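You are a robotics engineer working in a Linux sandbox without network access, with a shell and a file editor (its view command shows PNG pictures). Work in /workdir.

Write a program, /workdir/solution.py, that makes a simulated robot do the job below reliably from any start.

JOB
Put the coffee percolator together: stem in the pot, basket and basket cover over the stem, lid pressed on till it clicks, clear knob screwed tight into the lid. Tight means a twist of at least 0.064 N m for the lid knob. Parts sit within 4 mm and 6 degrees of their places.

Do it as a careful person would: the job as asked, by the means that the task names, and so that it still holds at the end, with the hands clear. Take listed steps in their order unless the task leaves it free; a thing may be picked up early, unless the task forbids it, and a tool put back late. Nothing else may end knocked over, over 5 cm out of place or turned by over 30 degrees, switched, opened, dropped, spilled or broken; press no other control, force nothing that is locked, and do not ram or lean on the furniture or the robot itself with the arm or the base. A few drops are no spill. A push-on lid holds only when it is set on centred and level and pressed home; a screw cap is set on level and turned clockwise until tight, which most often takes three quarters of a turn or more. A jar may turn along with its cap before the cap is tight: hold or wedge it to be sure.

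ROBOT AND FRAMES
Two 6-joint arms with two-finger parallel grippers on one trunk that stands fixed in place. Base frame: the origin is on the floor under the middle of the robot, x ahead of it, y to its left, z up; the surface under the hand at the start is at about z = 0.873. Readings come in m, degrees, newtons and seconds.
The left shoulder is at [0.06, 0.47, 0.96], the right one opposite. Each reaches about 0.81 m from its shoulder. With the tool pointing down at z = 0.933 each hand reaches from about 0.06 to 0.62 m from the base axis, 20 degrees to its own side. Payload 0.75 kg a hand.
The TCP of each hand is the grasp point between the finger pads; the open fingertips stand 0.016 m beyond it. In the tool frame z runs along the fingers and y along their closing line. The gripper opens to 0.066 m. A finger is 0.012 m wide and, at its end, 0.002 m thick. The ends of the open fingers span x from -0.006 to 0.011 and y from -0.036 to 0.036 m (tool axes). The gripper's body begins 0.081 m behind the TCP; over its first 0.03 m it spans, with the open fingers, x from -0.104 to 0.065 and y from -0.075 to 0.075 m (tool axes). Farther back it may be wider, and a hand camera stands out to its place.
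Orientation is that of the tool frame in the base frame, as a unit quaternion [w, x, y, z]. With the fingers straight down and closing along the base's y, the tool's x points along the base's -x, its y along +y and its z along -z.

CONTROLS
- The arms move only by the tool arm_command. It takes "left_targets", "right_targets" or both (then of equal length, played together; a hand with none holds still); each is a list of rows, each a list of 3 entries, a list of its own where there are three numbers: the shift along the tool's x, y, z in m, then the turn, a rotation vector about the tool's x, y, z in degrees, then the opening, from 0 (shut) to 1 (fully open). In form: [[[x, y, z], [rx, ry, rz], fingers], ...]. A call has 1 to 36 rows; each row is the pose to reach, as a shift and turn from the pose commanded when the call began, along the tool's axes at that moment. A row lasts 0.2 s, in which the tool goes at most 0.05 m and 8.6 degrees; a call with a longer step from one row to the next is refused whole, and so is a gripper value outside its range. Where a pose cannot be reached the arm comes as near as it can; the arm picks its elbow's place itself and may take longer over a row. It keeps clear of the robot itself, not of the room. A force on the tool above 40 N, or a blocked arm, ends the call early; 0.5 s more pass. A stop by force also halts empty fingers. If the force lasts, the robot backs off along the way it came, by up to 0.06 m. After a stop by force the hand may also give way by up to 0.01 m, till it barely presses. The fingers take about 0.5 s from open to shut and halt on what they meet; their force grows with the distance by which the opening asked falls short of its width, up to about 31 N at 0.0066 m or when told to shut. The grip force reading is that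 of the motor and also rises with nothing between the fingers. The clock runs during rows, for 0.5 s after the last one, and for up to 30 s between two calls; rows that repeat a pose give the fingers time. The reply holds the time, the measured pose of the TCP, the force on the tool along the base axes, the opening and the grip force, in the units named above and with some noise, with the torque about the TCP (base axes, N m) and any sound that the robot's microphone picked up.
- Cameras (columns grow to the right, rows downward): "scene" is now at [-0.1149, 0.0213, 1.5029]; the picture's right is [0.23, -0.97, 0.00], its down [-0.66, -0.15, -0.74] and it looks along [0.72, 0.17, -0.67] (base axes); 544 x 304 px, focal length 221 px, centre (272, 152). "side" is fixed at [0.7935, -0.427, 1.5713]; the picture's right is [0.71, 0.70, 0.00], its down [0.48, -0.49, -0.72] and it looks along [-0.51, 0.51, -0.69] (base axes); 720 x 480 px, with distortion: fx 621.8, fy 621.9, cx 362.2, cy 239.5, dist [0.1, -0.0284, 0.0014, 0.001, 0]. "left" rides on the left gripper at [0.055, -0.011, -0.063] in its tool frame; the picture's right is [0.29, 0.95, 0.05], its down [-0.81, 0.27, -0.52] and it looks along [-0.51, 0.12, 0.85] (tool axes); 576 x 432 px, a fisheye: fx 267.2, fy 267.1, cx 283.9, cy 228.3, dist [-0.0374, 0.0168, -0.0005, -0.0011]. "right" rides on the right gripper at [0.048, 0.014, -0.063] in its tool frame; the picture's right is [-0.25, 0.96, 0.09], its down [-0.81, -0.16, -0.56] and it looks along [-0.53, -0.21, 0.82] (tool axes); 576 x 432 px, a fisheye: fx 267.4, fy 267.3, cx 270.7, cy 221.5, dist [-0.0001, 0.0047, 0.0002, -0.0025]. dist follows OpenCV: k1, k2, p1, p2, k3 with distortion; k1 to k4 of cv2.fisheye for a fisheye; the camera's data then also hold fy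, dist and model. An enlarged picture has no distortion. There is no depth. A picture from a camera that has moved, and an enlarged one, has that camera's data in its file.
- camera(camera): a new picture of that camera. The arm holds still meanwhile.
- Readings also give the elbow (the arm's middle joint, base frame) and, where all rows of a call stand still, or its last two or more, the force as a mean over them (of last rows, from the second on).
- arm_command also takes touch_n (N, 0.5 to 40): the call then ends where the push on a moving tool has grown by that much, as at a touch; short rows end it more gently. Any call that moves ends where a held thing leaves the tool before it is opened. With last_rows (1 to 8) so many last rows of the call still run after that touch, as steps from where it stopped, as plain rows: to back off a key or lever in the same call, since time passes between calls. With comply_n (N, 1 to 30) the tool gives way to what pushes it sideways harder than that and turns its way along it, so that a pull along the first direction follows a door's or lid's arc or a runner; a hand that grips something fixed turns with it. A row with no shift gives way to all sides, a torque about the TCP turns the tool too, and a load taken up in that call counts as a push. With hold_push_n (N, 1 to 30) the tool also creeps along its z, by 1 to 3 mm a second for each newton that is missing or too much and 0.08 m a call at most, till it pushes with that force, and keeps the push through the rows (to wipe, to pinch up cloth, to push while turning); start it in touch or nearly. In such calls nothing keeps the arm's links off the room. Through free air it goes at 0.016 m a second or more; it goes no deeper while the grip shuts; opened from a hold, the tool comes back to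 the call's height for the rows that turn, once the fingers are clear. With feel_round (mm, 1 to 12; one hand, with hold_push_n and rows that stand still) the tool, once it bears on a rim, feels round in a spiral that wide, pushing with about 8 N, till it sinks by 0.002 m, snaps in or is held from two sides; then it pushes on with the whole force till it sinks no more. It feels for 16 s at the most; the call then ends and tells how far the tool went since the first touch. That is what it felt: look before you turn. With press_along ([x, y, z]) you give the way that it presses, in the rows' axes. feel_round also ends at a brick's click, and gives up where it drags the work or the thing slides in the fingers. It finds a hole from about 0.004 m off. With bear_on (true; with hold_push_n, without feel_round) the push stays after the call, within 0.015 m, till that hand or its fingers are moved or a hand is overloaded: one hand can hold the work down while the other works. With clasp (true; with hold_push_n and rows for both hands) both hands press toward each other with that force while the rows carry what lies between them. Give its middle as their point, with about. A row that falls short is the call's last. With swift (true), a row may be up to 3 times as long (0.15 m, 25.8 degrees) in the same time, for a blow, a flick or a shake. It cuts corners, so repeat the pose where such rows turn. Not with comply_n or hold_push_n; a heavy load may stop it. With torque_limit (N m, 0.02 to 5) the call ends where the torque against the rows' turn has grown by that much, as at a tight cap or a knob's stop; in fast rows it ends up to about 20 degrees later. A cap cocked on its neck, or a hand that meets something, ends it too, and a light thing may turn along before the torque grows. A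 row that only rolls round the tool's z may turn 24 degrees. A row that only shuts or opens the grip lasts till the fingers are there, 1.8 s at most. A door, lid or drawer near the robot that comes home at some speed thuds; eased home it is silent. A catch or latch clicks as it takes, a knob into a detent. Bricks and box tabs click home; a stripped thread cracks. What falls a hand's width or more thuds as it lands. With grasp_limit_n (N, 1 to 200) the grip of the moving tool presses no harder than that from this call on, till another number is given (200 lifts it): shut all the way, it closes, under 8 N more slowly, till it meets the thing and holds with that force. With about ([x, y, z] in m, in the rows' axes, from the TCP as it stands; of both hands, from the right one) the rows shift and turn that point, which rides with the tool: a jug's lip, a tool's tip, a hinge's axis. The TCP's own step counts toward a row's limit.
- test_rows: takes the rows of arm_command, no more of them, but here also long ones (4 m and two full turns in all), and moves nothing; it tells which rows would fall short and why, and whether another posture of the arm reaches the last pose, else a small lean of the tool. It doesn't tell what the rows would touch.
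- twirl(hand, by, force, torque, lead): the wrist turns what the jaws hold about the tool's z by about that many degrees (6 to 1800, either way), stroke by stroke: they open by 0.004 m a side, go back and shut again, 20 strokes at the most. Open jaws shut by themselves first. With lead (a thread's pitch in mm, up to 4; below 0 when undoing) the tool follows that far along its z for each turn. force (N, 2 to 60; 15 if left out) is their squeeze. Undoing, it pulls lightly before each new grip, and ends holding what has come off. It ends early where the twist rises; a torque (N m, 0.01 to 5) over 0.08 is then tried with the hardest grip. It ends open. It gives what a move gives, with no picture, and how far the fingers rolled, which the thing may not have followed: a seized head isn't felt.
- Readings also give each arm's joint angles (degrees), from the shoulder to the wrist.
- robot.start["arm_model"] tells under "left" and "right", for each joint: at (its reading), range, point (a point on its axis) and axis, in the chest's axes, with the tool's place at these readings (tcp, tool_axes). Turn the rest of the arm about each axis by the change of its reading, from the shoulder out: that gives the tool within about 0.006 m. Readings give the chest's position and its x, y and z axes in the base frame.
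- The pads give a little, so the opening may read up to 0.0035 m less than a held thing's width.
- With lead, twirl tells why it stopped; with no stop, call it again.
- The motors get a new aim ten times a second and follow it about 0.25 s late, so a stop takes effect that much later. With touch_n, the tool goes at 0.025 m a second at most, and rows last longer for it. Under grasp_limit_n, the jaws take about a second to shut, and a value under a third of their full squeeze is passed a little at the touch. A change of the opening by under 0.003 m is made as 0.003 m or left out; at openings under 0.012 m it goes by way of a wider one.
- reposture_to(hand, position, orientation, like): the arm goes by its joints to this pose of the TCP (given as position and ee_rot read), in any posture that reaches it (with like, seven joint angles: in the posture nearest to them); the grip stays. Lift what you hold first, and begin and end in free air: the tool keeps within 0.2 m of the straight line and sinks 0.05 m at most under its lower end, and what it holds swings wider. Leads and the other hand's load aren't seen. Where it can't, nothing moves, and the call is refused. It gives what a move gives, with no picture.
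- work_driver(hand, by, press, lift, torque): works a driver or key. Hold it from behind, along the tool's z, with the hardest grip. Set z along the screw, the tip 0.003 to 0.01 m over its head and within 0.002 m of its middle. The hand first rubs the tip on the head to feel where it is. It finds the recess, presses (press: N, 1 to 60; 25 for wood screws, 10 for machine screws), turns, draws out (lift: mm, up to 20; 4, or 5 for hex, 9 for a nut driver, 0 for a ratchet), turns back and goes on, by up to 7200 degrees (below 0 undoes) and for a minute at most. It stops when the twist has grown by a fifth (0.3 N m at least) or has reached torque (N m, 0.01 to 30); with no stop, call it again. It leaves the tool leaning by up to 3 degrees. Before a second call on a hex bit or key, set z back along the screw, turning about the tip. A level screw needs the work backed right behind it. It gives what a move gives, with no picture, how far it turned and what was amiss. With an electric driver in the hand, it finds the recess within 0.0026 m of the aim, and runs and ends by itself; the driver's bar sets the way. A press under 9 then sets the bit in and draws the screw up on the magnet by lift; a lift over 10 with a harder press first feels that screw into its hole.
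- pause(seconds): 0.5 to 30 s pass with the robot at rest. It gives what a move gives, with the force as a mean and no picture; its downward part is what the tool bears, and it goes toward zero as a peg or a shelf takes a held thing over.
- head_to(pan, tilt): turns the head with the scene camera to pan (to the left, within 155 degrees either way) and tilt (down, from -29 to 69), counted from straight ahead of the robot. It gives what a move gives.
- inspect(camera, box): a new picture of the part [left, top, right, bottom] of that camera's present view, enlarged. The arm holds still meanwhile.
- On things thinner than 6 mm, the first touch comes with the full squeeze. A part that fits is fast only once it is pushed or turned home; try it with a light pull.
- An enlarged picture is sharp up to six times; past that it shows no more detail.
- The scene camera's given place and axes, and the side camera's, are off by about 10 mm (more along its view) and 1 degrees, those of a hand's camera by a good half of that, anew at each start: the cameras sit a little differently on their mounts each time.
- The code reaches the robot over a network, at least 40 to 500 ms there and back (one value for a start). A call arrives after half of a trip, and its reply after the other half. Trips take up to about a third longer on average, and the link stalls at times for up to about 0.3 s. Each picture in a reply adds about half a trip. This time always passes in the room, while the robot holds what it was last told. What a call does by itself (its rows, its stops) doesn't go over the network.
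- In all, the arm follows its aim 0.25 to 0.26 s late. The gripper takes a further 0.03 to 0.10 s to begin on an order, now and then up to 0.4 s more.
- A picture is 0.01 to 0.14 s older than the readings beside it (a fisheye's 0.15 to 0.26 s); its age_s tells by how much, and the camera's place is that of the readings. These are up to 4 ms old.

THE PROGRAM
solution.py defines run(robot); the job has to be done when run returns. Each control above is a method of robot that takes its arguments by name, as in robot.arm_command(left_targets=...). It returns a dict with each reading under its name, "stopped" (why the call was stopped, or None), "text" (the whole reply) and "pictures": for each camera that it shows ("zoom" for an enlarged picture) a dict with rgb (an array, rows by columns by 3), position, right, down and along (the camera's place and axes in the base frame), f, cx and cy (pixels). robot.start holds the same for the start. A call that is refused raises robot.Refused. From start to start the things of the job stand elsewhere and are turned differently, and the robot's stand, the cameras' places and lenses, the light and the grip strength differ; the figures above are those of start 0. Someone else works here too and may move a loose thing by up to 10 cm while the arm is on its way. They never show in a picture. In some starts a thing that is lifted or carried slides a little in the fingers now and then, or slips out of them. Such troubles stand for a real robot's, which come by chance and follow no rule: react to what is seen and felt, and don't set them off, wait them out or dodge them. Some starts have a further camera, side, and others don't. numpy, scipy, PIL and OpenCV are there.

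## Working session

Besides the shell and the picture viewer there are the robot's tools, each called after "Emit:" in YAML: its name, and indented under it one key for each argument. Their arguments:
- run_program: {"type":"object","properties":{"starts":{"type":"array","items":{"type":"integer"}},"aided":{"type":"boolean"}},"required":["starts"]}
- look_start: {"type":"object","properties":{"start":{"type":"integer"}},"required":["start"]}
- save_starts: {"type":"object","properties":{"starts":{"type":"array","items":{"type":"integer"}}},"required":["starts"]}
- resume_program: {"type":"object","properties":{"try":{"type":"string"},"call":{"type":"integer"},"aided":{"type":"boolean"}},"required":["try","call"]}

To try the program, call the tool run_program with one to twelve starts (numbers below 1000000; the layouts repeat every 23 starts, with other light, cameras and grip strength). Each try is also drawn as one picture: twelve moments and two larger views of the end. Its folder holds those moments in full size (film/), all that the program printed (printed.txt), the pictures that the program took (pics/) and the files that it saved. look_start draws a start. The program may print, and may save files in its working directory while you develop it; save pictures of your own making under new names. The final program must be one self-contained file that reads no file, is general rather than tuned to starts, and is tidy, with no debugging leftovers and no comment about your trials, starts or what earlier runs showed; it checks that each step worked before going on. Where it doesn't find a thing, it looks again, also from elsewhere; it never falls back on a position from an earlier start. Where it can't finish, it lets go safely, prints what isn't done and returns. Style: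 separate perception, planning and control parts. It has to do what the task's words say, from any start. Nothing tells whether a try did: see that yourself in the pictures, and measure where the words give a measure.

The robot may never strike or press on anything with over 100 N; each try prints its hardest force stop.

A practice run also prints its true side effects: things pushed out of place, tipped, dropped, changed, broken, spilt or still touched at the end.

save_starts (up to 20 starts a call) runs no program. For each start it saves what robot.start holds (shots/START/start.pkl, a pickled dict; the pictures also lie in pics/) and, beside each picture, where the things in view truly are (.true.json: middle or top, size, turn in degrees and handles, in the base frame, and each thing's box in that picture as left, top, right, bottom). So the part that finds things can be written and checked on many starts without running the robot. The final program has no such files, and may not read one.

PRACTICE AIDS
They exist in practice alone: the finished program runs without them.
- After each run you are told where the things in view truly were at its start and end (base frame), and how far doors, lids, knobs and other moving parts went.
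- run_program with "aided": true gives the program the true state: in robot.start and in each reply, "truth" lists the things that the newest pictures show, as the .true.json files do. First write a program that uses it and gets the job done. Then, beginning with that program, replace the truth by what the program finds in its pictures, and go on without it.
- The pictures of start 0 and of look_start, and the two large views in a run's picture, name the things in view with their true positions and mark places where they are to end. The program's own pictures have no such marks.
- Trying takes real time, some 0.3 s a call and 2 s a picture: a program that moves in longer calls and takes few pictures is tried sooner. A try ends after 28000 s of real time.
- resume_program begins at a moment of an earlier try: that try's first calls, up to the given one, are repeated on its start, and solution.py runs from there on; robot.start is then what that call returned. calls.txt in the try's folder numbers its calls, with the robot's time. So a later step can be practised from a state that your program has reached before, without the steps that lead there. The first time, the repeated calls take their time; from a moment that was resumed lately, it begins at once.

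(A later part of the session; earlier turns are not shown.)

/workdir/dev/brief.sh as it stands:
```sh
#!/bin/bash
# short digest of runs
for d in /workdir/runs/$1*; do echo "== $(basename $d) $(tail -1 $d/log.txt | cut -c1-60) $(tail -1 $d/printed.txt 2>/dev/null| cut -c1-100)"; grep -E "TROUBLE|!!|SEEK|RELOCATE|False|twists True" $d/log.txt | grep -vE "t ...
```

Emit:
run_program:
  starts: [232,233,234,235,236,237,238,239,240,241,242,243]

```text
start 232: the program ran to its end; ended at 559 s after 287 calls; force stops 0; side effects: none; picture: runs/070_start232/film.png
truly, at the start (base frame, m): percolator pot middle [0.553, 0.04, 0.932], turned -3.0 degrees; percolator stem middle [0.405, -0.035, 0.936], turned 153.0 degrees; percolator basket middle [0.446, -0.172, 0.885], turned -169.0 degrees; basket cover middle [0.54, 0.166, 0.872], turned 134.0 degrees; percolator lid middle [0.389, 0.167, 0.879], turned -94.0 degrees; lid knob middle [0.435, 0.05, 0.876], turned 48.0 degrees; dial middle [0.667, 0.174, 0.909], turned to 0.0 degrees (shut 0.0, open 355.0); tea bag middle [0.579, -0.207, 0.865]; tea strainer middle [0.353, -0.186, 0.726], turned -88.0 degrees; tea bag middle [0.567, -0.271, 0.865]; wooden spoon middle [0.366, 0.115, 0.709], turned -96.0 degrees; kitchen timer middle [0.667, 0.174, 0.879], turned -99.0 degrees; utensil drawer middle [0.437, -0.014, 0.732], slid to 0.0278 (shut 0.0, open 0.36)
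truly, at the end (base frame, m): percolator pot middle [0.502, 0.244, 0.932], turned -25.0 degrees; percolator stem middle [0.489, 0.249, 0.94], turned 160.0 degrees; percolator basket middle [0.49, 0.249, 0.955], turned -173.0 degrees; basket cover middle [0.49, 0.249, 0.983], turned 151.0 degrees; percolator lid middle [0.49, 0.25, 1.01], turned -178.0 degrees; lid knob middle [0.49, 0.25, 1.035], turned -92.0 degrees; enamel mug middle [0.562, -0.356, 0.899], turned 128.0 degrees; tea bag middle [0.567, -0.271, 0.865]; enamel mug middle [0.598, -0.531, 0.899], turned -156.0 degrees
truly, parts that move: dial turns from 0 (shut) to 355 (open) degrees: 0 at the start, 0 to 0 on the way, 0 at the end; utensil drawer slides from 0 (shut) to 360 (open) mm: 27.8 at the start, 27.8 to 27.8 on the way, 27.8 at the end

start 233: the program ran to its end; ended at 585 s after 305 calls; force stops 0; side effects: none; picture: runs/070_start233/film.png
truly, at the start (base frame, m): percolator pot middle [0.577, -0.025, 0.932], turned -55.0 degrees; percolator stem middle [0.398, 0.201, 0.936], turned -91.0 degrees; percolator basket middle [0.434, -0.217, 0.886], turned 180.0 degrees; basket cover middle [0.416, 0.069, 0.873], turned 126.0 degrees; percolator lid middle [0.52, 0.132, 0.88], turned -54.0 degrees; lid knob middle [0.408, -0.025, 0.878], turned 103.0 degrees; wooden spoon middle [0.353, 0.057, 0.71], turned -94.0 degrees; utensil drawer middle [0.429, -0.069, 0.734], slid to 0.0525 (shut 0.0, open 0.36); tea strainer middle [0.352, -0.245, 0.725], turned -86.0 degrees
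truly, at the end (base frame, m): percolator pot middle [0.418, 0.151, 0.932], turned -64.0 degrees; percolator stem middle [0.414, 0.163, 0.94], turned -72.0 degrees; percolator basket middle [0.414, 0.163, 0.955], turned 75.0 degrees; basket cover middle [0.414, 0.163, 0.983], turned 136.0 degrees; percolator lid middle [0.413, 0.163, 1.011], turned -123.0 degrees; lid knob middle [0.413, 0.163, 1.035], turned 18.0 degrees; enamel mug middle [0.576, -0.415, 0.903], turned 127.0 degrees; tea bag middle [0.593, -0.325, 0.866]
truly, parts that move: utensil drawer slides from 0 (shut) to 360 (open) mm: 52.5 at the start, 52.5 to 52.5 on the way, 52.5 at the end; dial turns from 0 (shut) to 355 (open) degrees: 0 at the start, 0 to 0 on the way, 0 at the end

start 234: the program ran to its end; ended at 463 s after 265 calls; force stops 0; side effects: none; picture: runs/070_start234/film.png
truly, at the start (base frame, m): percolator pot middle [0.513, 0.063, 0.941], turned -94.0 degrees; percolator stem middle [0.324, 0.269, 0.945], turned 164.0 degrees; percolator basket middle [0.456, 0.29, 0.896], turned -93.0 degrees; basket cover middle [0.37, 0.173, 0.884], turned -68.0 degrees; percolator lid middle [0.382, -0.037, 0.89], turned 97.0 degrees; lid knob middle [0.307, 0.115, 0.888], turned -174.0 degrees; dial middle [0.609, 0.268, 0.922], turned to 0.0 degrees (shut 0.0, open 355.0); tea bag middle [0.582, -0.113, 0.877]; kitchen timer middle [0.609, 0.268, 0.891], turned -82.0 degrees; tea bag middle [0.582, -0.178, 0.877]; utensil drawer middle [0.434, 0.053, 0.744], slid to 0.0 (shut 0.0, open 0.36); enamel mug middle [0.571, -0.268, 0.912], turned 158.0 degrees
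truly, at the end (base frame, m): percolator pot middle [0.417, 0.194, 0.941], turned -115.0 degrees; percolator stem middle [0.422, 0.205, 0.949], turned 34.0 degrees; percolator basket middle [0.421, 0.204, 0.963], turned 117.0 degrees; basket cover middle [0.422, 0.204, 0.991], turned 10.0 degrees; percolator lid middle [0.422, 0.206, 1.017], turned 96.0 degrees; lid knob middle [0.422, 0.206, 1.041], turned -70.0 degrees; enamel mug middle [0.571, -0.268, 0.912], turned 158.0 degrees; dial middle [0.609, 0.268, 0.922], turned to 0.0 degrees (shut 0.0, open 355.0); kitchen timer middle [0.609, 0.268, 0.891], turned -82.0 degrees; enamel mug middle [0.638, -0.42, 0.912], turned -127.0 degrees
truly, parts that move: dial turns from 0 (shut) to 355 (open) degrees: 0 at the start, 0 to 0 on the way, 0 at the end; utensil drawer slides from 0 (shut) to 360 (open) mm: 0 at the start, 0 to 0 on the way, 0 at the end

start 235: the program ran to its end; ended at 549 s after 225 calls; force stops 0; side effects: none; picture: runs/070_start235/film.png
truly, at the start (base frame, m): percolator pot middle [0.528, 0.037, 0.933], turned -106.0 degrees; percolator stem middle [0.436, 0.288, 0.937], turned -75.0 degrees; percolator basket middle [0.52, 0.209, 0.889], turned -7.0 degrees; basket cover middle [0.413, 0.187, 0.877], turned -100.0 degrees; percolator lid middle [0.46, -0.127, 0.883], turned -49.0 degrees; lid knob middle [0.69, 0.124, 0.881], turned 13.0 degrees; tea strainer middle [0.364, -0.144, 0.731], turned -87.0 degrees; tea bag middle [0.616, -0.164, 0.871]
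truly, at the end (base frame, m): percolator pot middle [0.431, 0.206, 0.933], turned -104.0 degrees; percolator stem middle [0.434, 0.217, 0.94], turned -97.0 degrees; percolator basket middle [0.435, 0.217, 0.954], turned -9.0 degrees; basket cover middle [0.435, 0.217, 0.981], turned -119.0 degrees; percolator lid middle [0.434, 0.218, 1.007], turned -8.0 degrees; lid knob middle [0.69, 0.124, 0.881], turned 13.0 degrees; enamel mug middle [0.573, -0.333, 0.905], turned 177.0 degrees; enamel mug middle [0.604, -0.519, 0.905], turned -95.0 degrees
truly, parts that move: dial turns from 0 (shut) to 355 (open) degrees: 0 at the start, 0 to 0 on the way, 0 at the end; utensil drawer slides from 0 (shut) to 360 (open) mm: 54.5 at the start, 54.5 to 54.5 on the way, 54.5 at the end
Not done: the knob is not fitted; the knob is not screwed tight; there is no way to take the knob

start 236: the program ran to its end; ended at 488 s after 222 calls; force stops 0; side effects: none; picture: runs/070_start236/film.png
truly, at the start (base frame, m): percolator pot middle [0.498, 0.128, 0.941], turned -147.0 degrees; percolator stem middle [0.336, 0.286, 0.945], turned 45.0 degrees; percolator basket middle [0.38, -0.108, 0.895], turned -155.0 degrees; basket cover middle [0.343, 0.113, 0.882], turned -111.0 degrees; percolator lid middle [0.454, 0.288, 0.889], turned 155.0 degrees; lid knob middle [0.416, 0.018, 0.887], turned 58.0 degrees; dial middle [0.562, 0.286, 0.92], turned to 0.0 degrees (shut 0.0, open 355.0); kitchen timer middle [0.562, 0.286, 0.89], turned -48.0 degrees; utensil drawer middle [0.423, 0.065, 0.743], slid to 0.0 (shut 0.0, open 0.36); enamel mug middle [0.654, -0.395, 0.91], turned -124.0 degrees
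truly, at the end (base frame, m): percolator pot middle [0.354, 0.163, 0.941], turned 174.0 degrees; percolator stem middle [0.367, 0.16, 0.949], turned -24.0 degrees; percolator basket middle [0.366, 0.16, 0.964], turned -174.0 degrees; basket cover middle [0.366, 0.16, 0.992], turned -80.0 degrees; percolator lid middle [0.368, 0.162, 1.018], turned 94.0 degrees; lid knob middle [0.368, 0.162, 1.043], turned -81.0 degrees; dial middle [0.562, 0.286, 0.92], turned to 0.0 degrees (shut 0.0, open 355.0); kitchen timer middle [0.562, 0.286, 0.89], turned -48.0 degrees; enamel mug middle [0.605, -0.253, 0.91], turned 151.0 degrees; dish brush middle [0.61, 0.396, 0.891], turned 6.0 degrees
truly, parts that move: dial turns from 0 (shut) to 355 (open) degrees: 0 at the start, 0 to 0 on the way, 0 at the end; utensil drawer slides from 0 (shut) to 360 (open) mm: 0 at the start, 0 to 0 on the way, 0 at the end

start 237: the program ran to its end; ended at 694 s after 336 calls; force stops 0; side effects: none; picture: runs/070_start237/film.png
truly, at the start (base frame, m): percolator pot middle [0.594, 0.05, 0.936], turned 95.0 degrees; percolator stem middle [0.38, 0.285, 0.94], turned 175.0 degrees; percolator basket middle [0.515, 0.287, 0.89], turned 92.0 degrees; basket cover middle [0.412, 0.024, 0.877], turned -62.0 degrees; percolator lid middle [0.433, -0.188, 0.884], turned -14.0 degrees; lid knob middle [0.464, 0.205, 0.881], turned 10.0 degrees; tea strainer middle [0.343, -0.152, 0.73], turned -84.0 degrees; wooden spoon middle [0.335, 0.15, 0.714], turned -92.0 degrees; tea bag middle [0.594, -0.16, 0.87]; dial middle [0.671, 0.24, 0.915], turned to 0.0 degrees (shut 0.0, open 355.0); tea bag middle [0.586, -0.225, 0.87]; utensil drawer middle [0.415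, 0.026, 0.737], slid to 0.0528 (shut 0.0, open 0.36); kitchen timer middle [0.671, 0.24, 0.884], turned -69.0 degrees
truly, at the end (base frame, m): percolator pot middle [0.429, 0.212, 0.936], turned 60.0 degrees; percolator stem middle [0.422, 0.199, 0.944], turned 30.0 degrees; percolator basket middle [0.422, 0.199, 0.959], turned -94.0 degrees; basket cover middle [0.422, 0.199, 0.987], turned -104.0 degrees; percolator lid middle [0.422, 0.201, 1.014], turned -32.0 degrees; lid knob middle [0.422, 0.201, 1.038], turned 51.0 degrees; enamel mug middle [0.619, -0.517, 0.906], turned -133.0 degrees
truly, parts that move: dial turns from 0 (shut) to 355 (open) degrees: 0 at the start, 0 to 0 on the way, 0 at the end; utensil drawer slides from 0 (shut) to 360 (open) mm: 52.8 at the start, 52.8 to 52.8 on the way, 52.8 at the end

start 238: the program ran to its end; ended at 553 s after 299 calls; force stops 0; side effects: none; picture: runs/070_start238/film.png
truly, at the start (base frame, m): percolator pot middle [0.508, 0.014, 0.931], turned -56.0 degrees; percolator stem middle [0.353, 0.227, 0.935], turned 62.0 degrees; percolator basket middle [0.351, -0.061, 0.888], turned -163.0 degrees; basket cover middle [0.358, 0.095, 0.876], turned -69.0 degrees; percolator lid middle [0.449, 0.193, 0.882], turned 175.0 degrees; lid knob middle [0.38, -0.173, 0.88], turned -49.0 degrees; dial middle [0.604, 0.183, 0.914], turned to 0.0 degrees (shut 0.0, open 355.0); kitchen timer middle [0.604, 0.183, 0.884], turned -79.0 degrees; utensil drawer middle [0.467, -0.046, 0.737], slid to 0.0 (shut 0.0, open 0.36); tea bag middle [0.613, -0.213, 0.87]
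truly, at the end (base frame, m): percolator pot middle [0.355, 0.08, 0.931], turned -86.0 degrees; percolator stem middle [0.355, 0.093, 0.939], turned 45.0 degrees; percolator basket middle [0.354, 0.092, 0.953], turned -151.0 degrees; basket cover middle [0.354, 0.092, 0.979], turned -133.0 degrees; percolator lid middle [0.354, 0.092, 1.005], turned -101.0 degrees; lid knob middle [0.354, 0.092, 1.028], turned 47.0 degrees
truly, parts that move: dial turns from 0 (shut) to 355 (open) degrees: 0 at the start, 0 to 0 on the way, 0 at the end; utensil drawer slides from 0 (shut) to 360 (open) mm: 0 at the start, 0 to 0 on the way, 0 at the end; spray bottle trigger turns from 0 (shut) to 20 (open) degrees: -0 at the start, -0 to -0 on the way, -0 at the end

start 239: the program ran to its end; ended at 543 s after 260 calls; force stops 0; side effects: none; picture: runs/070_start239/film.png
truly, at the start (base frame, m): percolator pot middle [0.517, 0.013, 0.929], turned 13.0 degrees; percolator stem middle [0.408, 0.26, 0.932], turned -48.0 degrees; percolator basket middle [0.371, -0.096, 0.885], turned -57.0 degrees; basket cover middle [0.346, 0.086, 0.873], turned -112.0 degrees; percolator lid middle [0.479, 0.167, 0.88], turned 75.0 degrees; lid knob middle [0.369, -0.006, 0.878], turned -88.0 degrees; dial middle [0.61, 0.226, 0.912], turned to 0.0 degrees (shut 0.0, open 355.0); kitchen timer middle [0.61, 0.226, 0.881], turned -65.0 degrees; tea bag middle [0.607, -0.127, 0.867]; utensil drawer middle [0.452, 0.031, 0.734], slid to 0.0 (shut 0.0, open 0.36); tea bag middle [0.61, -0.192, 0.867]
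truly, at the end (base frame, m): percolator pot middle [0.347, 0.097, 0.929], turned -52.0 degrees; percolator stem middle [0.341, 0.106, 0.936], turned 4.0 degrees; percolator basket middle [0.341, 0.105, 0.95], turned -92.0 degrees; basket cover middle [0.341, 0.106, 0.976], turned 155.0 degrees; percolator lid middle [0.34, 0.106, 1.002], turned 2.0 degrees; lid knob middle [0.34, 0.106, 1.025], turned 96.0 degrees; dial middle [0.61, 0.226, 0.912], turned to 0.0 degrees (shut 0.0, open 355.0)
truly, parts that move: dial turns from 0 (shut) to 355 (open) degrees: 0 at the start, 0 to 0 on the way, 0 at the end; utensil drawer slides from 0 (shut) to 360 (open) mm: 0 at the start, 0 to 0 on the way, 0 at the end

start 240: the program ran to its end; ended at 544 s after 284 calls; force stops 0; side effects: none; picture: runs/070_start240/film.png
truly, at the start (base frame, m): percolator pot middle [0.52, 0.052, 0.931], turned -31.0 degrees; percolator stem middle [0.325, 0.275, 0.935], turned 2.0 degrees; percolator basket middle [0.44, 0.271, 0.884], turned -62.0 degrees; basket cover middle [0.374, 0.006, 0.871], turned -66.0 degrees; percolator lid middle [0.474, -0.185, 0.878], turned 52.0 degrees; lid knob middle [0.403, 0.348, 0.876], turned 129.0 degrees; dial middle [0.585, 0.278, 0.909], turned to 0.0 degrees (shut 0.0, open 355.0); kitchen timer middle [0.585, 0.278, 0.879], turned -78.0 degrees; tea bag middle [0.606, -0.093, 0.865]; tea bag middle [0.613, -0.158, 0.865]; utensil drawer middle [0.444, 0.058, 0.732], slid to 0.0 (shut 0.0, open 0.36)
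truly, at the end (base frame, m): percolator pot middle [0.422, 0.174, 0.931], turned -40.0 degrees; percolator stem middle [0.413, 0.183, 0.939], turned -29.0 degrees; percolator basket middle [0.414, 0.183, 0.954], turned -90.0 degrees; basket cover middle [0.414, 0.183, 0.983], turned -85.0 degrees; percolator lid middle [0.412, 0.183, 1.01], turned 76.0 degrees; lid knob middle [0.412, 0.183, 1.035], turned -170.0 degrees; dial middle [0.585, 0.278, 0.909], turned to 0.0 degrees (shut 0.0, open 355.0); kitchen timer middle [0.585, 0.278, 0.879], turned -78.0 degrees
truly, parts that move: dial turns from 0 (shut) to 355 (open) degrees: 0 at the start, 0 to 0 on the way, 0 at the end; utensil drawer slides from 0 (shut) to 360 (open) mm: 0 at the start, 0 to 0 on the way, 0 at the end; linen drawer slides from 0 (shut) to 360 (open) mm: 0 at the start, 0 to 0 on the way, 0 at the end

start 241: the program ran to its end; ended at 471 s after 252 calls; force stops 0; side effects: none; picture: runs/070_start241/film.png
truly, at the start (base frame, m): percolator pot middle [0.487, 0.106, 0.929], turned 25.0 degrees; percolator stem middle [0.344, 0.253, 0.932], turned 73.0 degrees; percolator basket middle [0.46, 0.27, 0.885], turned 105.0 degrees; basket cover middle [0.319, 0.072, 0.873], turned -177.0 degrees; percolator lid middle [0.409, -0.07, 0.879], turned -120.0 degrees; lid knob middle [0.401, 0.204, 0.877], turned -81.0 degrees; dial middle [0.571, 0.314, 0.911], turned to 0.0 degrees (shut 0.0, open 355.0); kitchen timer middle [0.571, 0.314, 0.881], turned -59.0 degrees; enamel mug middle [0.592, -0.288, 0.903], turned -146.0 degrees
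truly, at the end (base frame, m): percolator pot middle [0.35, 0.093, 0.929], turned -5.0 degrees; percolator stem middle [0.339, 0.094, 0.936], turned 24.0 degrees; percolator basket middle [0.338, 0.093, 0.95], turned 40.0 degrees; basket cover middle [0.338, 0.094, 0.977], turned 176.0 degrees; percolator lid middle [0.339, 0.094, 1.002], turned -148.0 degrees; lid knob middle [0.339, 0.094, 1.025], turned 10.0 degrees; dial middle [0.571, 0.314, 0.911], turned to 0.0 degrees (shut 0.0, open 355.0); kitchen timer middle [0.571, 0.314, 0.881], turned -59.0 degrees; enamel mug middle [0.592, -0.288, 0.903], turned -146.0 degrees; pepper shaker middle [0.647, 0.334, 0.907], turned -93.0 degrees; dish brush middle [0.619, 0.409, 0.884], turned 7.0 degrees
truly, parts that move: dial turns from 0 (shut) to 355 (open) degrees: 0 at the start, 0 to 0 on the way, 0 at the end; utensil drawer slides from 0 (shut) to 360 (open) mm: 0 at the start, 0 to 0 on the way, 0 at the end

start 242: the program ran to its end; ended at 748 s after 342 calls; force stops 0; side effects: none; picture: runs/070_start242/film.png
truly, at the start (base frame, m): percolator pot middle [0.507, 0.025, 0.933], turned 138.0 degrees; percolator stem middle [0.313, 0.249, 0.937], turned -12.0 degrees; percolator basket middle [0.375, -0.201, 0.887], turned 11.0 degrees; basket cover middle [0.326, 0.03, 0.875], turned 18.0 degrees; percolator lid middle [0.429, 0.235, 0.881], turned -11.0 degrees; lid knob middle [0.519, -0.09, 0.879], turned 26.0 degrees; dial middle [0.553, 0.215, 0.913], turned to 0.0 degrees (shut 0.0, open 355.0); kitchen timer middle [0.553, 0.215, 0.882], turned -102.0 degrees; tea bag middle [0.581, -0.182, 0.868]; tea bag middle [0.581, -0.247, 0.868]; utensil drawer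 middle [0.434, -0.016, 0.735], slid to 0.0 (shut 0.0, open 0.36)
truly, at the end (base frame, m): percolator pot middle [0.332, 0.136, 0.933], turned 103.0 degrees; percolator stem middle [0.333, 0.123, 0.941], turned -53.0 degrees; percolator basket middle [0.333, 0.123, 0.956], turned 11.0 degrees; basket cover middle [0.333, 0.122, 0.984], turned -21.0 degrees; percolator lid middle [0.334, 0.124, 1.01], turned -60.0 degrees; lid knob middle [0.334, 0.124, 1.035], turned 85.0 degrees; enamel mug middle [0.566, -0.392, 0.905], turned 169.0 degrees; dial middle [0.553, 0.215, 0.913], turned to 0.0 degrees (shut 0.0, open 355.0); kitchen timer middle [0.553, 0.215, 0.882], turned -102.0 degrees; tea bag middle [0.581, -0.247, 0.868]
truly, parts that move: dial turns from 0 (shut) to 355 (open) degrees: 0 at the start, 0 to 0 on the way, 0 at the end; utensil drawer slides from 0 (shut) to 360 (open) mm: 0 at the start, 0 to 0 on the way, 0 at the end; spray bottle trigger turns from 0 (shut) to 20 (open) degrees: -0 at the start, -0 to -0 on the way, -0 at the end

start 243: the program ran to its end; ended at 542 s after 251 calls; force stops 0; side effects: none; picture: runs/070_start243/film.png
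truly, at the start (base frame, m): percolator pot middle [0.496, -0.05, 0.939], turned -75.0 degrees; percolator stem middle [0.363, 0.243, 0.943], turned 66.0 degrees; percolator basket middle [0.33, -0.113, 0.893], turned 173.0 degrees; basket cover middle [0.36, 0.081, 0.88], turned -65.0 degrees; percolator lid middle [0.474, 0.282, 0.887], turned 101.0 degrees; lid knob middle [0.447, 0.177, 0.885], turned -39.0 degrees; dial middle [0.65, 0.197, 0.918], turned to 0.0 degrees (shut 0.0, open 355.0); tea bag middle [0.575, -0.168, 0.873]; kitchen timer middle [0.65, 0.197, 0.887], turned -92.0 degrees; tea bag middle [0.568, -0.232, 0.873]; utensil drawer middle [0.444, 0.012, 0.74], slid to 0.0 (shut 0.0, open 0.36)
truly, at the end (base frame, m): percolator pot middle [0.341, 0.075, 0.939], turned -93.0 degrees; percolator stem middle [0.341, 0.088, 0.947], turned 19.0 degrees; percolator basket middle [0.341, 0.088, 0.962], turned 177.0 degrees; basket cover middle [0.341, 0.088, 0.991], turned -31.0 degrees; percolator lid middle [0.341, 0.089, 1.018], turned 55.0 degrees; lid knob middle [0.341, 0.089, 1.043], turned 141.0 degrees; enamel mug middle [0.578, -0.341, 0.911], turned -150.0 degrees; enamel mug middle [0.601, -0.479, 0.911], turned -133.0 degrees; tea bag middle [0.568, -0.232, 0.873]
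truly, parts that move: dial turns from 0 (shut) to 355 (open) degrees: 0 at the start, 0 to 0 on the way, 0 at the end; utensil drawer slides from 0 (shut) to 360 (open) mm: 0 at the start, 0 to 0 on the way, 0 at the end
```

```bash
cd /workdir; cp snap/solution_final3.py solution.py; dev/brief.sh 070 8; grep -v settle runs/070_start235/log.txt | grep -iE "knob|CALIB|DRAW|TROUBLE" | cut -c1-150; ls runs | grep -E "start(5|28|51|74|97|120|143|166|189|212|235)$"; grep -E "knob" runs/046_start143/log.txt runs/054_start166/log.txt | grep -E "TAKE|exam|SET_|TROUBLE" | cut -c1-160
```

```text
== 070_start232 [287 559s] END 
[284 551s]   twists True 26 [8, 10, 10, 6, 9, 13, 10, 9, 10, 13, 8, 11, 8, 12, 30, 36]
== 070_start233 [305 585s] END 
[48 113s] SEEK  stem
[302 577s]   twists True 23 [5, 9, 10, 8, 6, 7, 10, 12, 11, 7, 9, 6, 11, 7, 19, 22]
== 070_start234 [265 463s] END 
[261 451s]   twists True 32 [11, 9, 7, 9, 10, 11, 6, 6, 13, 7, 7, 9, 11, 15, 29, 28]
== 070_start235 [225 549s] END Not done: the knob is not fitted; the knob is not screwed tight; there is no way to take the knob
[212 439s] TROUBLE there is no way to take the knob
== 070_start236 [222 488s] END 
[92 220s] TROUBLE the cover is not where it was expected
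[94 225s] SEEK  cover
[219 479s]   twists True 25 [8, 8, 8, 4, 10, 12, 8, 11, 9, 8, 9, 11, 9, 18, 25, 25]
== 070_start237 [336 694s] END 
[90 214s] TROUBLE the basket is not where it was expected
[92 218s] SEEK  basket
[333 686s]   twists True 34 [10, 7, 7, 9, 12, 5, 11, 7, 9, 9, 5, 6, 15, 18, 28, 21]
== 070_start238 [299 553s] END 
[98 201s]   lower False miss [-4.6  4.1 -7.1] depth 126.2 q [ 38.6  21.6  83.3  27.7  34.4 -42.1]
[296 544s]   twists True 33 [12, 10, 10, 11, 11, 7, 11, 7, 4, 11, 8, 9, 10, 16, 21, 26]
== 070_start239 [260 542s] END 
[41 108s] SEEK  stem
[257 532s]   twists True 28 [7, 12, 8, 7, 12, 11, 12, 6, 13, 8, 9, 11, 17, 19, 21, 21]
== 070_start240 [284 544s] END 
[280 531s]   twists True 32 [8, 6, 6, 5, 8, 8, 7, 6, 6, 6, 6, 7, 7, 8, 19, 20]
== 070_start241 [252 471s] END 
[248 458s]   twists True 31 [8, 9, 10, 9, 11, 9, 9, 8, 10, 8, 6, 8, 8, 17, 20, 27]
== 070_start242 [342 747s] END 
[339 738s]   twists True 35 [6, 3, 9, 9, 12, 5, 7, 9, 6, 8, 11, 12, 6, 10, 38, 34]
== 070_start243 [251 542s] END 
[106 257s] TROUBLE the cover is not where it was expected
[108 262s] SEEK  cover
[248 533s]   twists True 26 [6, 7, 7, 6, 9, 13, 14, 8, 7, 6, 8, 11, 9, 10, 22, 25]
[8 7s] CALIBRATE left 6
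[36 70s]   v13 find knob scene rests 1 lk 1.31 [ 613.5 -156.2  860.9] 1.00
[36 70s] CALIBRATE right 4
[52 122s] FACE right [ 600.1 -153.   885.8] knob
[54 126s]   v19 examine knob sc 0.60 sh 1.00 [ 611.9 -131.5  834.8] tilt 90 way -18
[59 144s] DRAW_POT left [420.   52.  869.7]
[156 305s] DRAW_POT left [436.  220.  869.7]
[212 439s] RELOCATE  knob [433.9 221.  869.7]
[212 439s] TROUBLE there is no way to take the knob
[214 457s] RELOCATE  knob [433.9 221.  869.7]
[214 457s] TROUBLE there is no way to take the knob
[216 475s] RELOCATE  knob [433.9 221.  869.7]
[216 475s] TROUBLE there is no way to take the knob
[218 493s] RELOCATE  knob [433.9 221.  869.7]
[218 493s] TROUBLE there is no way to take the knob
[220 510s] RELOCATE  knob [433.9 221.  869.7]
[220 510s] TROUBLE there is no way to take the knob
[222 527s] RELOCATE  knob [433.9 221.  869.7]
[222 527s] TROUBLE there is no way to take the knob
008_start5
022_start51
023_start51
024_start5
027_start5
029_start97
030_start28
030_start97
031_start28
031_start97
032_start120
046_start143
054_start166
058_start189
067_start212
070_start235
runs/046_start143/log.txt:[54 121s]   v19 examine knob None
runs/046_start143/log.txt:[59 146s]   v21 examine knob sc 0.76 sh 1.00 [689.9 128.6 883.3] tilt 0 way -61
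runs/046_start143/log.txt:[229 488s] TAKE left knob
runs/046_start143/log.txt:[239 515s] TROUBLE the fingers do not get round the knob
runs/046_start143/log.txt:[241 518s] TAKE left knob
runs/046_start143/log.txt:[257 547s] TAKE left knob
runs/046_start143/log.txt:[266 561s] SET_IN left knob
runs/054_start166/log.txt:[40 99s]   v14 examine knob sc 0.83 sh 0.89 [692.3 133.5 883.6] tilt 0 way 0
runs/054_start166/log.txt:[214 463s] TAKE left knob
runs/054_start166/log.txt:[233 504s] TAKE left knob
runs/054_start166/log.txt:[245 521s] SET_IN left knob
```

View /workdir/runs/070_start235/film.png

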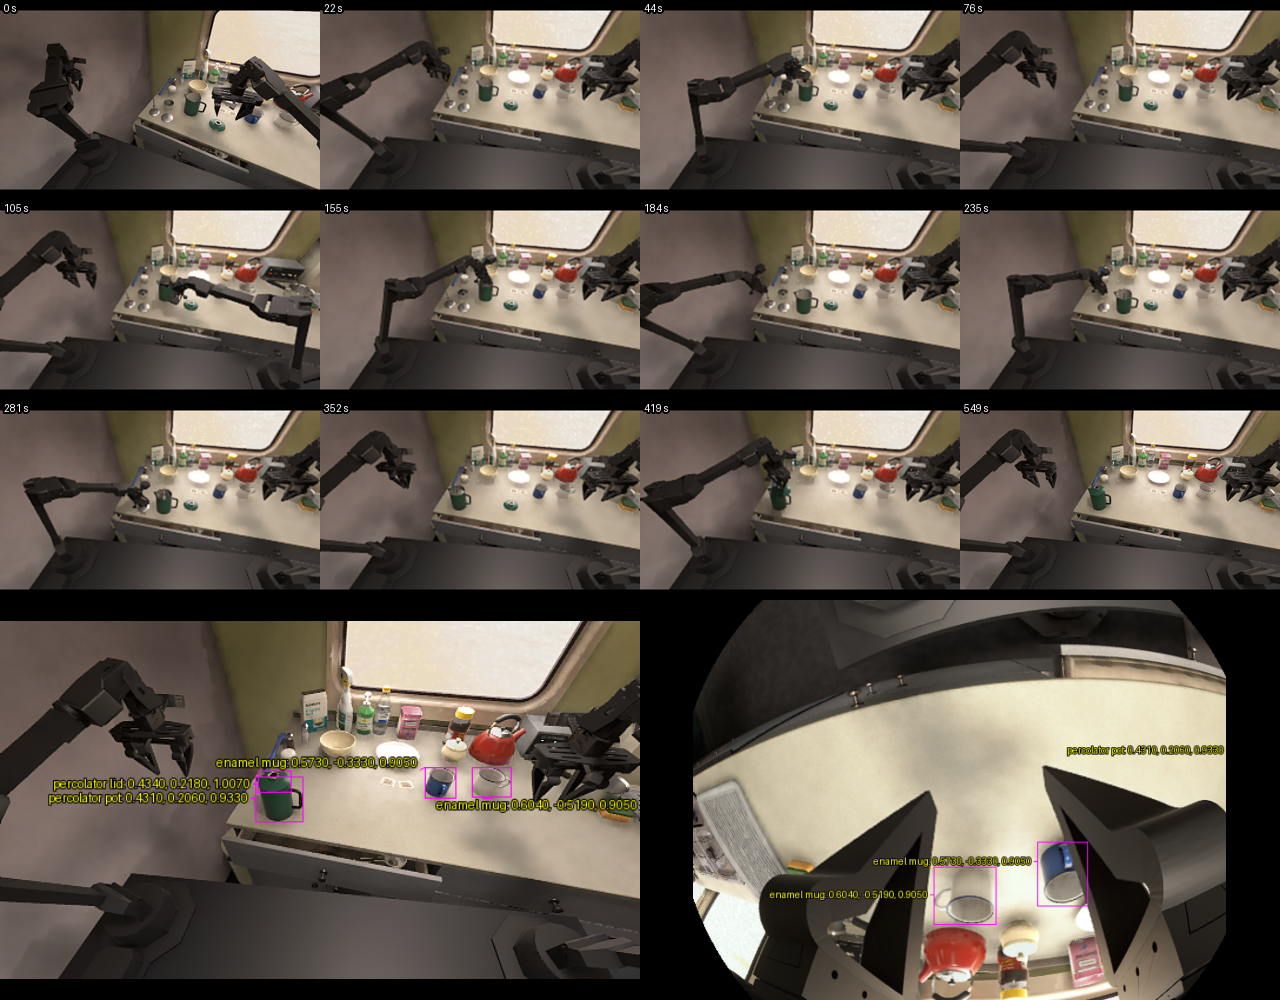

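```bash
cd /workdir; cat src/h_paths.py; grep -n "def slack" -A12 src/g_kinematics.py
```

```text
# ---------------------------------------------------------------------------
# Planning: clearance and paths
# ---------------------------------------------------------------------------

PAD_MIDDLE, FINGERTIP, FULL_GAP = 2.4 * MM, 17.5 * MM, 66 * MM
DOWNWARD = np.diag([-1.0, 1.0, -1.0])


def attitude(yaw, pitch):
    """Tool axes with level jaws; the fingers lean toward yaw by pitch, the camera behind them."""
    return leaning(yaw, -pitch) @ DOWNWARD


def yaw_of(tool):
    return bearing(tool.R[:, 1]) - np.pi / 2


def hand_balls(gap):
    """Balls (x, y, z, radius) that stand for the gripper, in the tool frame."""
    outline = np.array([(-70, -28, 22, 36), (-53, -28, 20, 30), (-36, -22, 18, 25), (17.5, -3, 7.5, 2)])
    levels = [[np.interp(z, outline[:, 0], column) for column in outline.T]
              for z in np.r_[np.arange(17.5, -43, -5), -52, -61, -70]]
    fingers = [(x, side * (y + gap / 2 / MM), z, 1) for z, back, front, thick in levels
               for x in (back, front) for y in (0, thick) for side in (-1, 1)]
    rail = [(x, y, -100, 22) for x in (-15, 15) for y in (-57, -30, 0, 30, 57)]
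    housing = [(x, 0, z, 31) for x in (-50, -80) for z in (-108, -130)]
    camera = [(55, y, -76, 20) for y in (-15, 15)]
    wrist = [(0, 0, z, 45) for z in (-135, -170, -200)]
    return np.array(fingers + rail + housing + camera + wrist) * MM


def body_balls(body):
    return np.c_[body.extent(), np.full(len(body.extent()), 1 * MM)]


# Each part as upright tubes (inner radius, outer radius, top), in mm.
TUBES = {"pot": [(47, 51, 135)], "stem": [(0, 39.5, 12), (0, 8.7, 64), (0, 3.9, 143)],
         "basket": [(37, 38.6, 44.4), (0, 6.8, 44.4)], "cover": [(0, 41.7, 7), (0, 7.8, 19.5)],
         "lid": [(0, 50, 13), (0, 38, 19), (0, 18.2, 33)], "knob": [(0, 15, 28.4)]}
# The pot's spout and handle as posts (distance toward the handle, radius, top), in mm.
POT_POSTS = [(-58, 12, 134), (62, 10, 128), (74, 11, 128), (86, 12, 126)]


def tubes_of(world, name):
    """Tubes (x, y, inner radius, outer radius, top) that hold a part where it is."""
    body = world.body(name)
    foot = body.pose.p
    if world.lies(name):
        points = np.vstack([body.extent(), np.linspace(foot, body.at(body.shape.height), 9)])
        return [(x, y, 0, 8 * MM, z) for x, y, z in points]
    tubes = [(*foot[:2], inner, outer, foot[2] + top) for inner, outer, top in world.length(np.array(TUBES[name]))]
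    if name == "pot":
        for out, radius, top in world.length(np.array(POT_POSTS)):
            tubes.append((*(foot + heading(world.handle) * out)[:2], 0, radius, foot[2] + top))
    return tubes


class Room:
    """What a hand must keep off: the counter, upright tubes, and balls."""

    def __init__(self, counter, tubes, balls=()):
        self.counter = counter
        self.tubes = np.reshape(tubes, (-1, 5))
        self.balls = np.reshape(balls, (-1, 4))

    def clearance(self, balls):
        """The least gap to any of these balls; gaps over 0.05 m are not told apart."""
        points, radii = balls[:, None, :3], balls[:, 3:]
        low, high = (balls[:, :3] - radii).min(axis=0) - 0.05, (balls[:, :3] + radii).max(axis=0) + 0.05
        places, outer = self.tubes[:, :2], self.tubes[:, 3:4]
        tubes = self.tubes[(self.tubes[:, 4] > low[2])
                           & np.all((places + outer > low[:2]) & (places - outer < high[:2]), axis=1)]
        out = np.hypot(points[..., 0] - tubes[:, 0], points[..., 1] - tubes[:, 1])
        beside = np.maximum(out - tubes[:, 3], np.where(tubes[:, 2] > 0, tubes[:, 2] - out, -1))
        above = points[..., 2] - tubes[:, 4]
        to_tubes = np.hypot(beside.clip(0), above.clip(0)) + np.maximum(beside, above).clip(None, 0)
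        to_balls = norm(points - self.balls[:, :3]) - self.balls[:, 3]
        to_counter = np.where(radii > 5 * MM, points[..., 2] - self.counter, 1.0)
        return min((np.hstack([to_tubes, to_balls, to_counter]) - radii).min(), 0.05)


def arm_balls(chain, q, hand):
    """Balls of a whole arm in the base frame, given those of its hand."""
    elbow, wrist, tool = chain.skeleton(q)
    forearm = np.c_[np.linspace(wrist, elbow, 6)[1:], np.full(5, 0.04)]
    return np.vstack([np.c_[tool.to_world(hand[:, :3]), hand[:, 3]], forearm])


def sweep(start, goal, long_way):
    """Poses from start to goal that turn about the vertical, so that a held part stays upright."""
    swivel = wrap(yaw_of(goal) - yaw_of(start))
    swivel -= long_way * 2 * np.pi * (1 if swivel > 0 else -1)
    lean = turn_vector(turn(-UP * swivel) @ goal.R @ start.R.T)
    shift = goal.p - start.p
    count = int(max(norm(shift) / 0.018, np.hypot(swivel, norm(lean)) / (6 * DEG))) + 1
    return [Pose(start.p + shift * f, turn(UP * swivel * f) @ turn(lean * f) @ start.R)
            for f in np.arange(1, count + 1) / count]


class Pilot:
    """Finds clear ways for one arm with a given hand and load."""

    def __init__(self, chain, room, gap, load=None):
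        self.chain, self.room, self.load = chain, room, load
        self.hand = np.vstack([hand_balls(gap)] + ([body_balls(load)] if load else []))

    def clearance(self, tool):
        q = self.chain.inverse(tool)
        return -1.0 if q is None else self.room.clearance(arm_balls(self.chain, q, self.hand))

    def passable(self, start, poses, margin):
        last = self.chain.inverse(start)
        for tool in poses:
            q = self.chain.inverse(tool)
            if q is None or (last is not None and abs(q - last).max() > 35 * DEG):
                return False
            if self.room.clearance(arm_balls(self.chain, q, self.hand)) < margin(tool):
                return False
            last = q
        return True

    def drawn_in(self, tool, height):
        """The pose at that height, nearer to the shoulder by as much as lets the hand turn there."""
        out = (tool.p - self.chain.shoulder) * [1, 1, 0]
        rise = height - self.chain.hand * tool.axis[2] - self.chain.shoulder[2]
        stretch = np.sqrt(max((self.chain.upper + self.chain.fore - 0.03) ** 2 - rise ** 2, 0))
        reach = max(stretch - self.chain.hand * norm(tool.axis[:2]), 0.3)
        return Pose(np.r_[(self.chain.shoulder + unit(out) * min(norm(out), reach))[:2], height], tool.R)

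    def legs(self, start, goal, upright):
        yield sweep(start, goal, long_way=False)
        a, b = self.chain.inverse(start), self.chain.inverse(goal)
        if a is None or b is None:
            return
        if abs(b - a)[5] > 120 * DEG:
            yield sweep(start, goal, long_way=True)
        if not upright:
            count = int((abs(b - a) * [3, 3, 2, 1, 1, 1]).max() / (6 * DEG)) + 2
            yield [self.chain.forward(q) for q in np.linspace(a, b, count)[1:]]

    def detours(self, start, goal):
        """Stops for ways up, over and down, ever higher, and last for the straight way."""
        level = max(start.p[2], goal.p[2])
        for height in level + np.array([0, 0.03, 0.06, 0.1, 0.14, 0.18, 0.22]):
            ends = self.chain.raised(start, height), self.chain.raised(goal, height)
            near = [self.drawn_in(end, height) for end in ends]
            for middle in ([], near[:1], near[1:], near):
                yield [ends[0], *middle, ends[1]]
        yield []

    def route(self, start, goal):
        """Tool poses from start to goal, or None. Only near its ends may the way be narrow."""
        ends = [(end, self.clearance(end) - 2 * MM) for end in (start, goal)]
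        for upright, wanted in itertools.product((True, False) if self.load else (False,), (0.025, 0.012)):
            def margin(tool):
                return min([wanted] + [max(room, -0.02) + 0.3 * norm((tool.p - end.p)[:2])
                                       for end, room in ends])

            for stops in self.detours(start, goal):
                poses = []
                for a, b in zip([start] + stops, stops + [goal]):
                    leg = next((way for way in self.legs(a, b, upright) if self.passable(a, way, margin)), None)
                    if leg is None:
                        break
                    poses += leg
                else:
                    return poses
        return None
39:    def slack(self, tool):
40-        """How much farther the arm could stretch at this tool pose."""
41-        return self.upper + self.fore - norm(tool.p - self.hand * tool.axis - self.shoulder)
42-
43-    def inverse(self, tool):
44-        """Joint angles for a tool pose, elbow up; None where it is out of reach."""
45-        span = tool.p - self.hand * tool.axis - self.shoulder
46-        cosine = (span @ span - self.upper ** 2 - self.fore ** 2) / (2 * self.upper * self.fore)
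47-        if abs(cosine) > 0.99:
48-            return None
49-        bend = np.arccos(cosine)
50-        lean = (np.arctan2(norm(span[:2]), span[2])
51-                - np.arctan2(self.fore * np.sin(bend), self.upper + self.fore * cosine))
```

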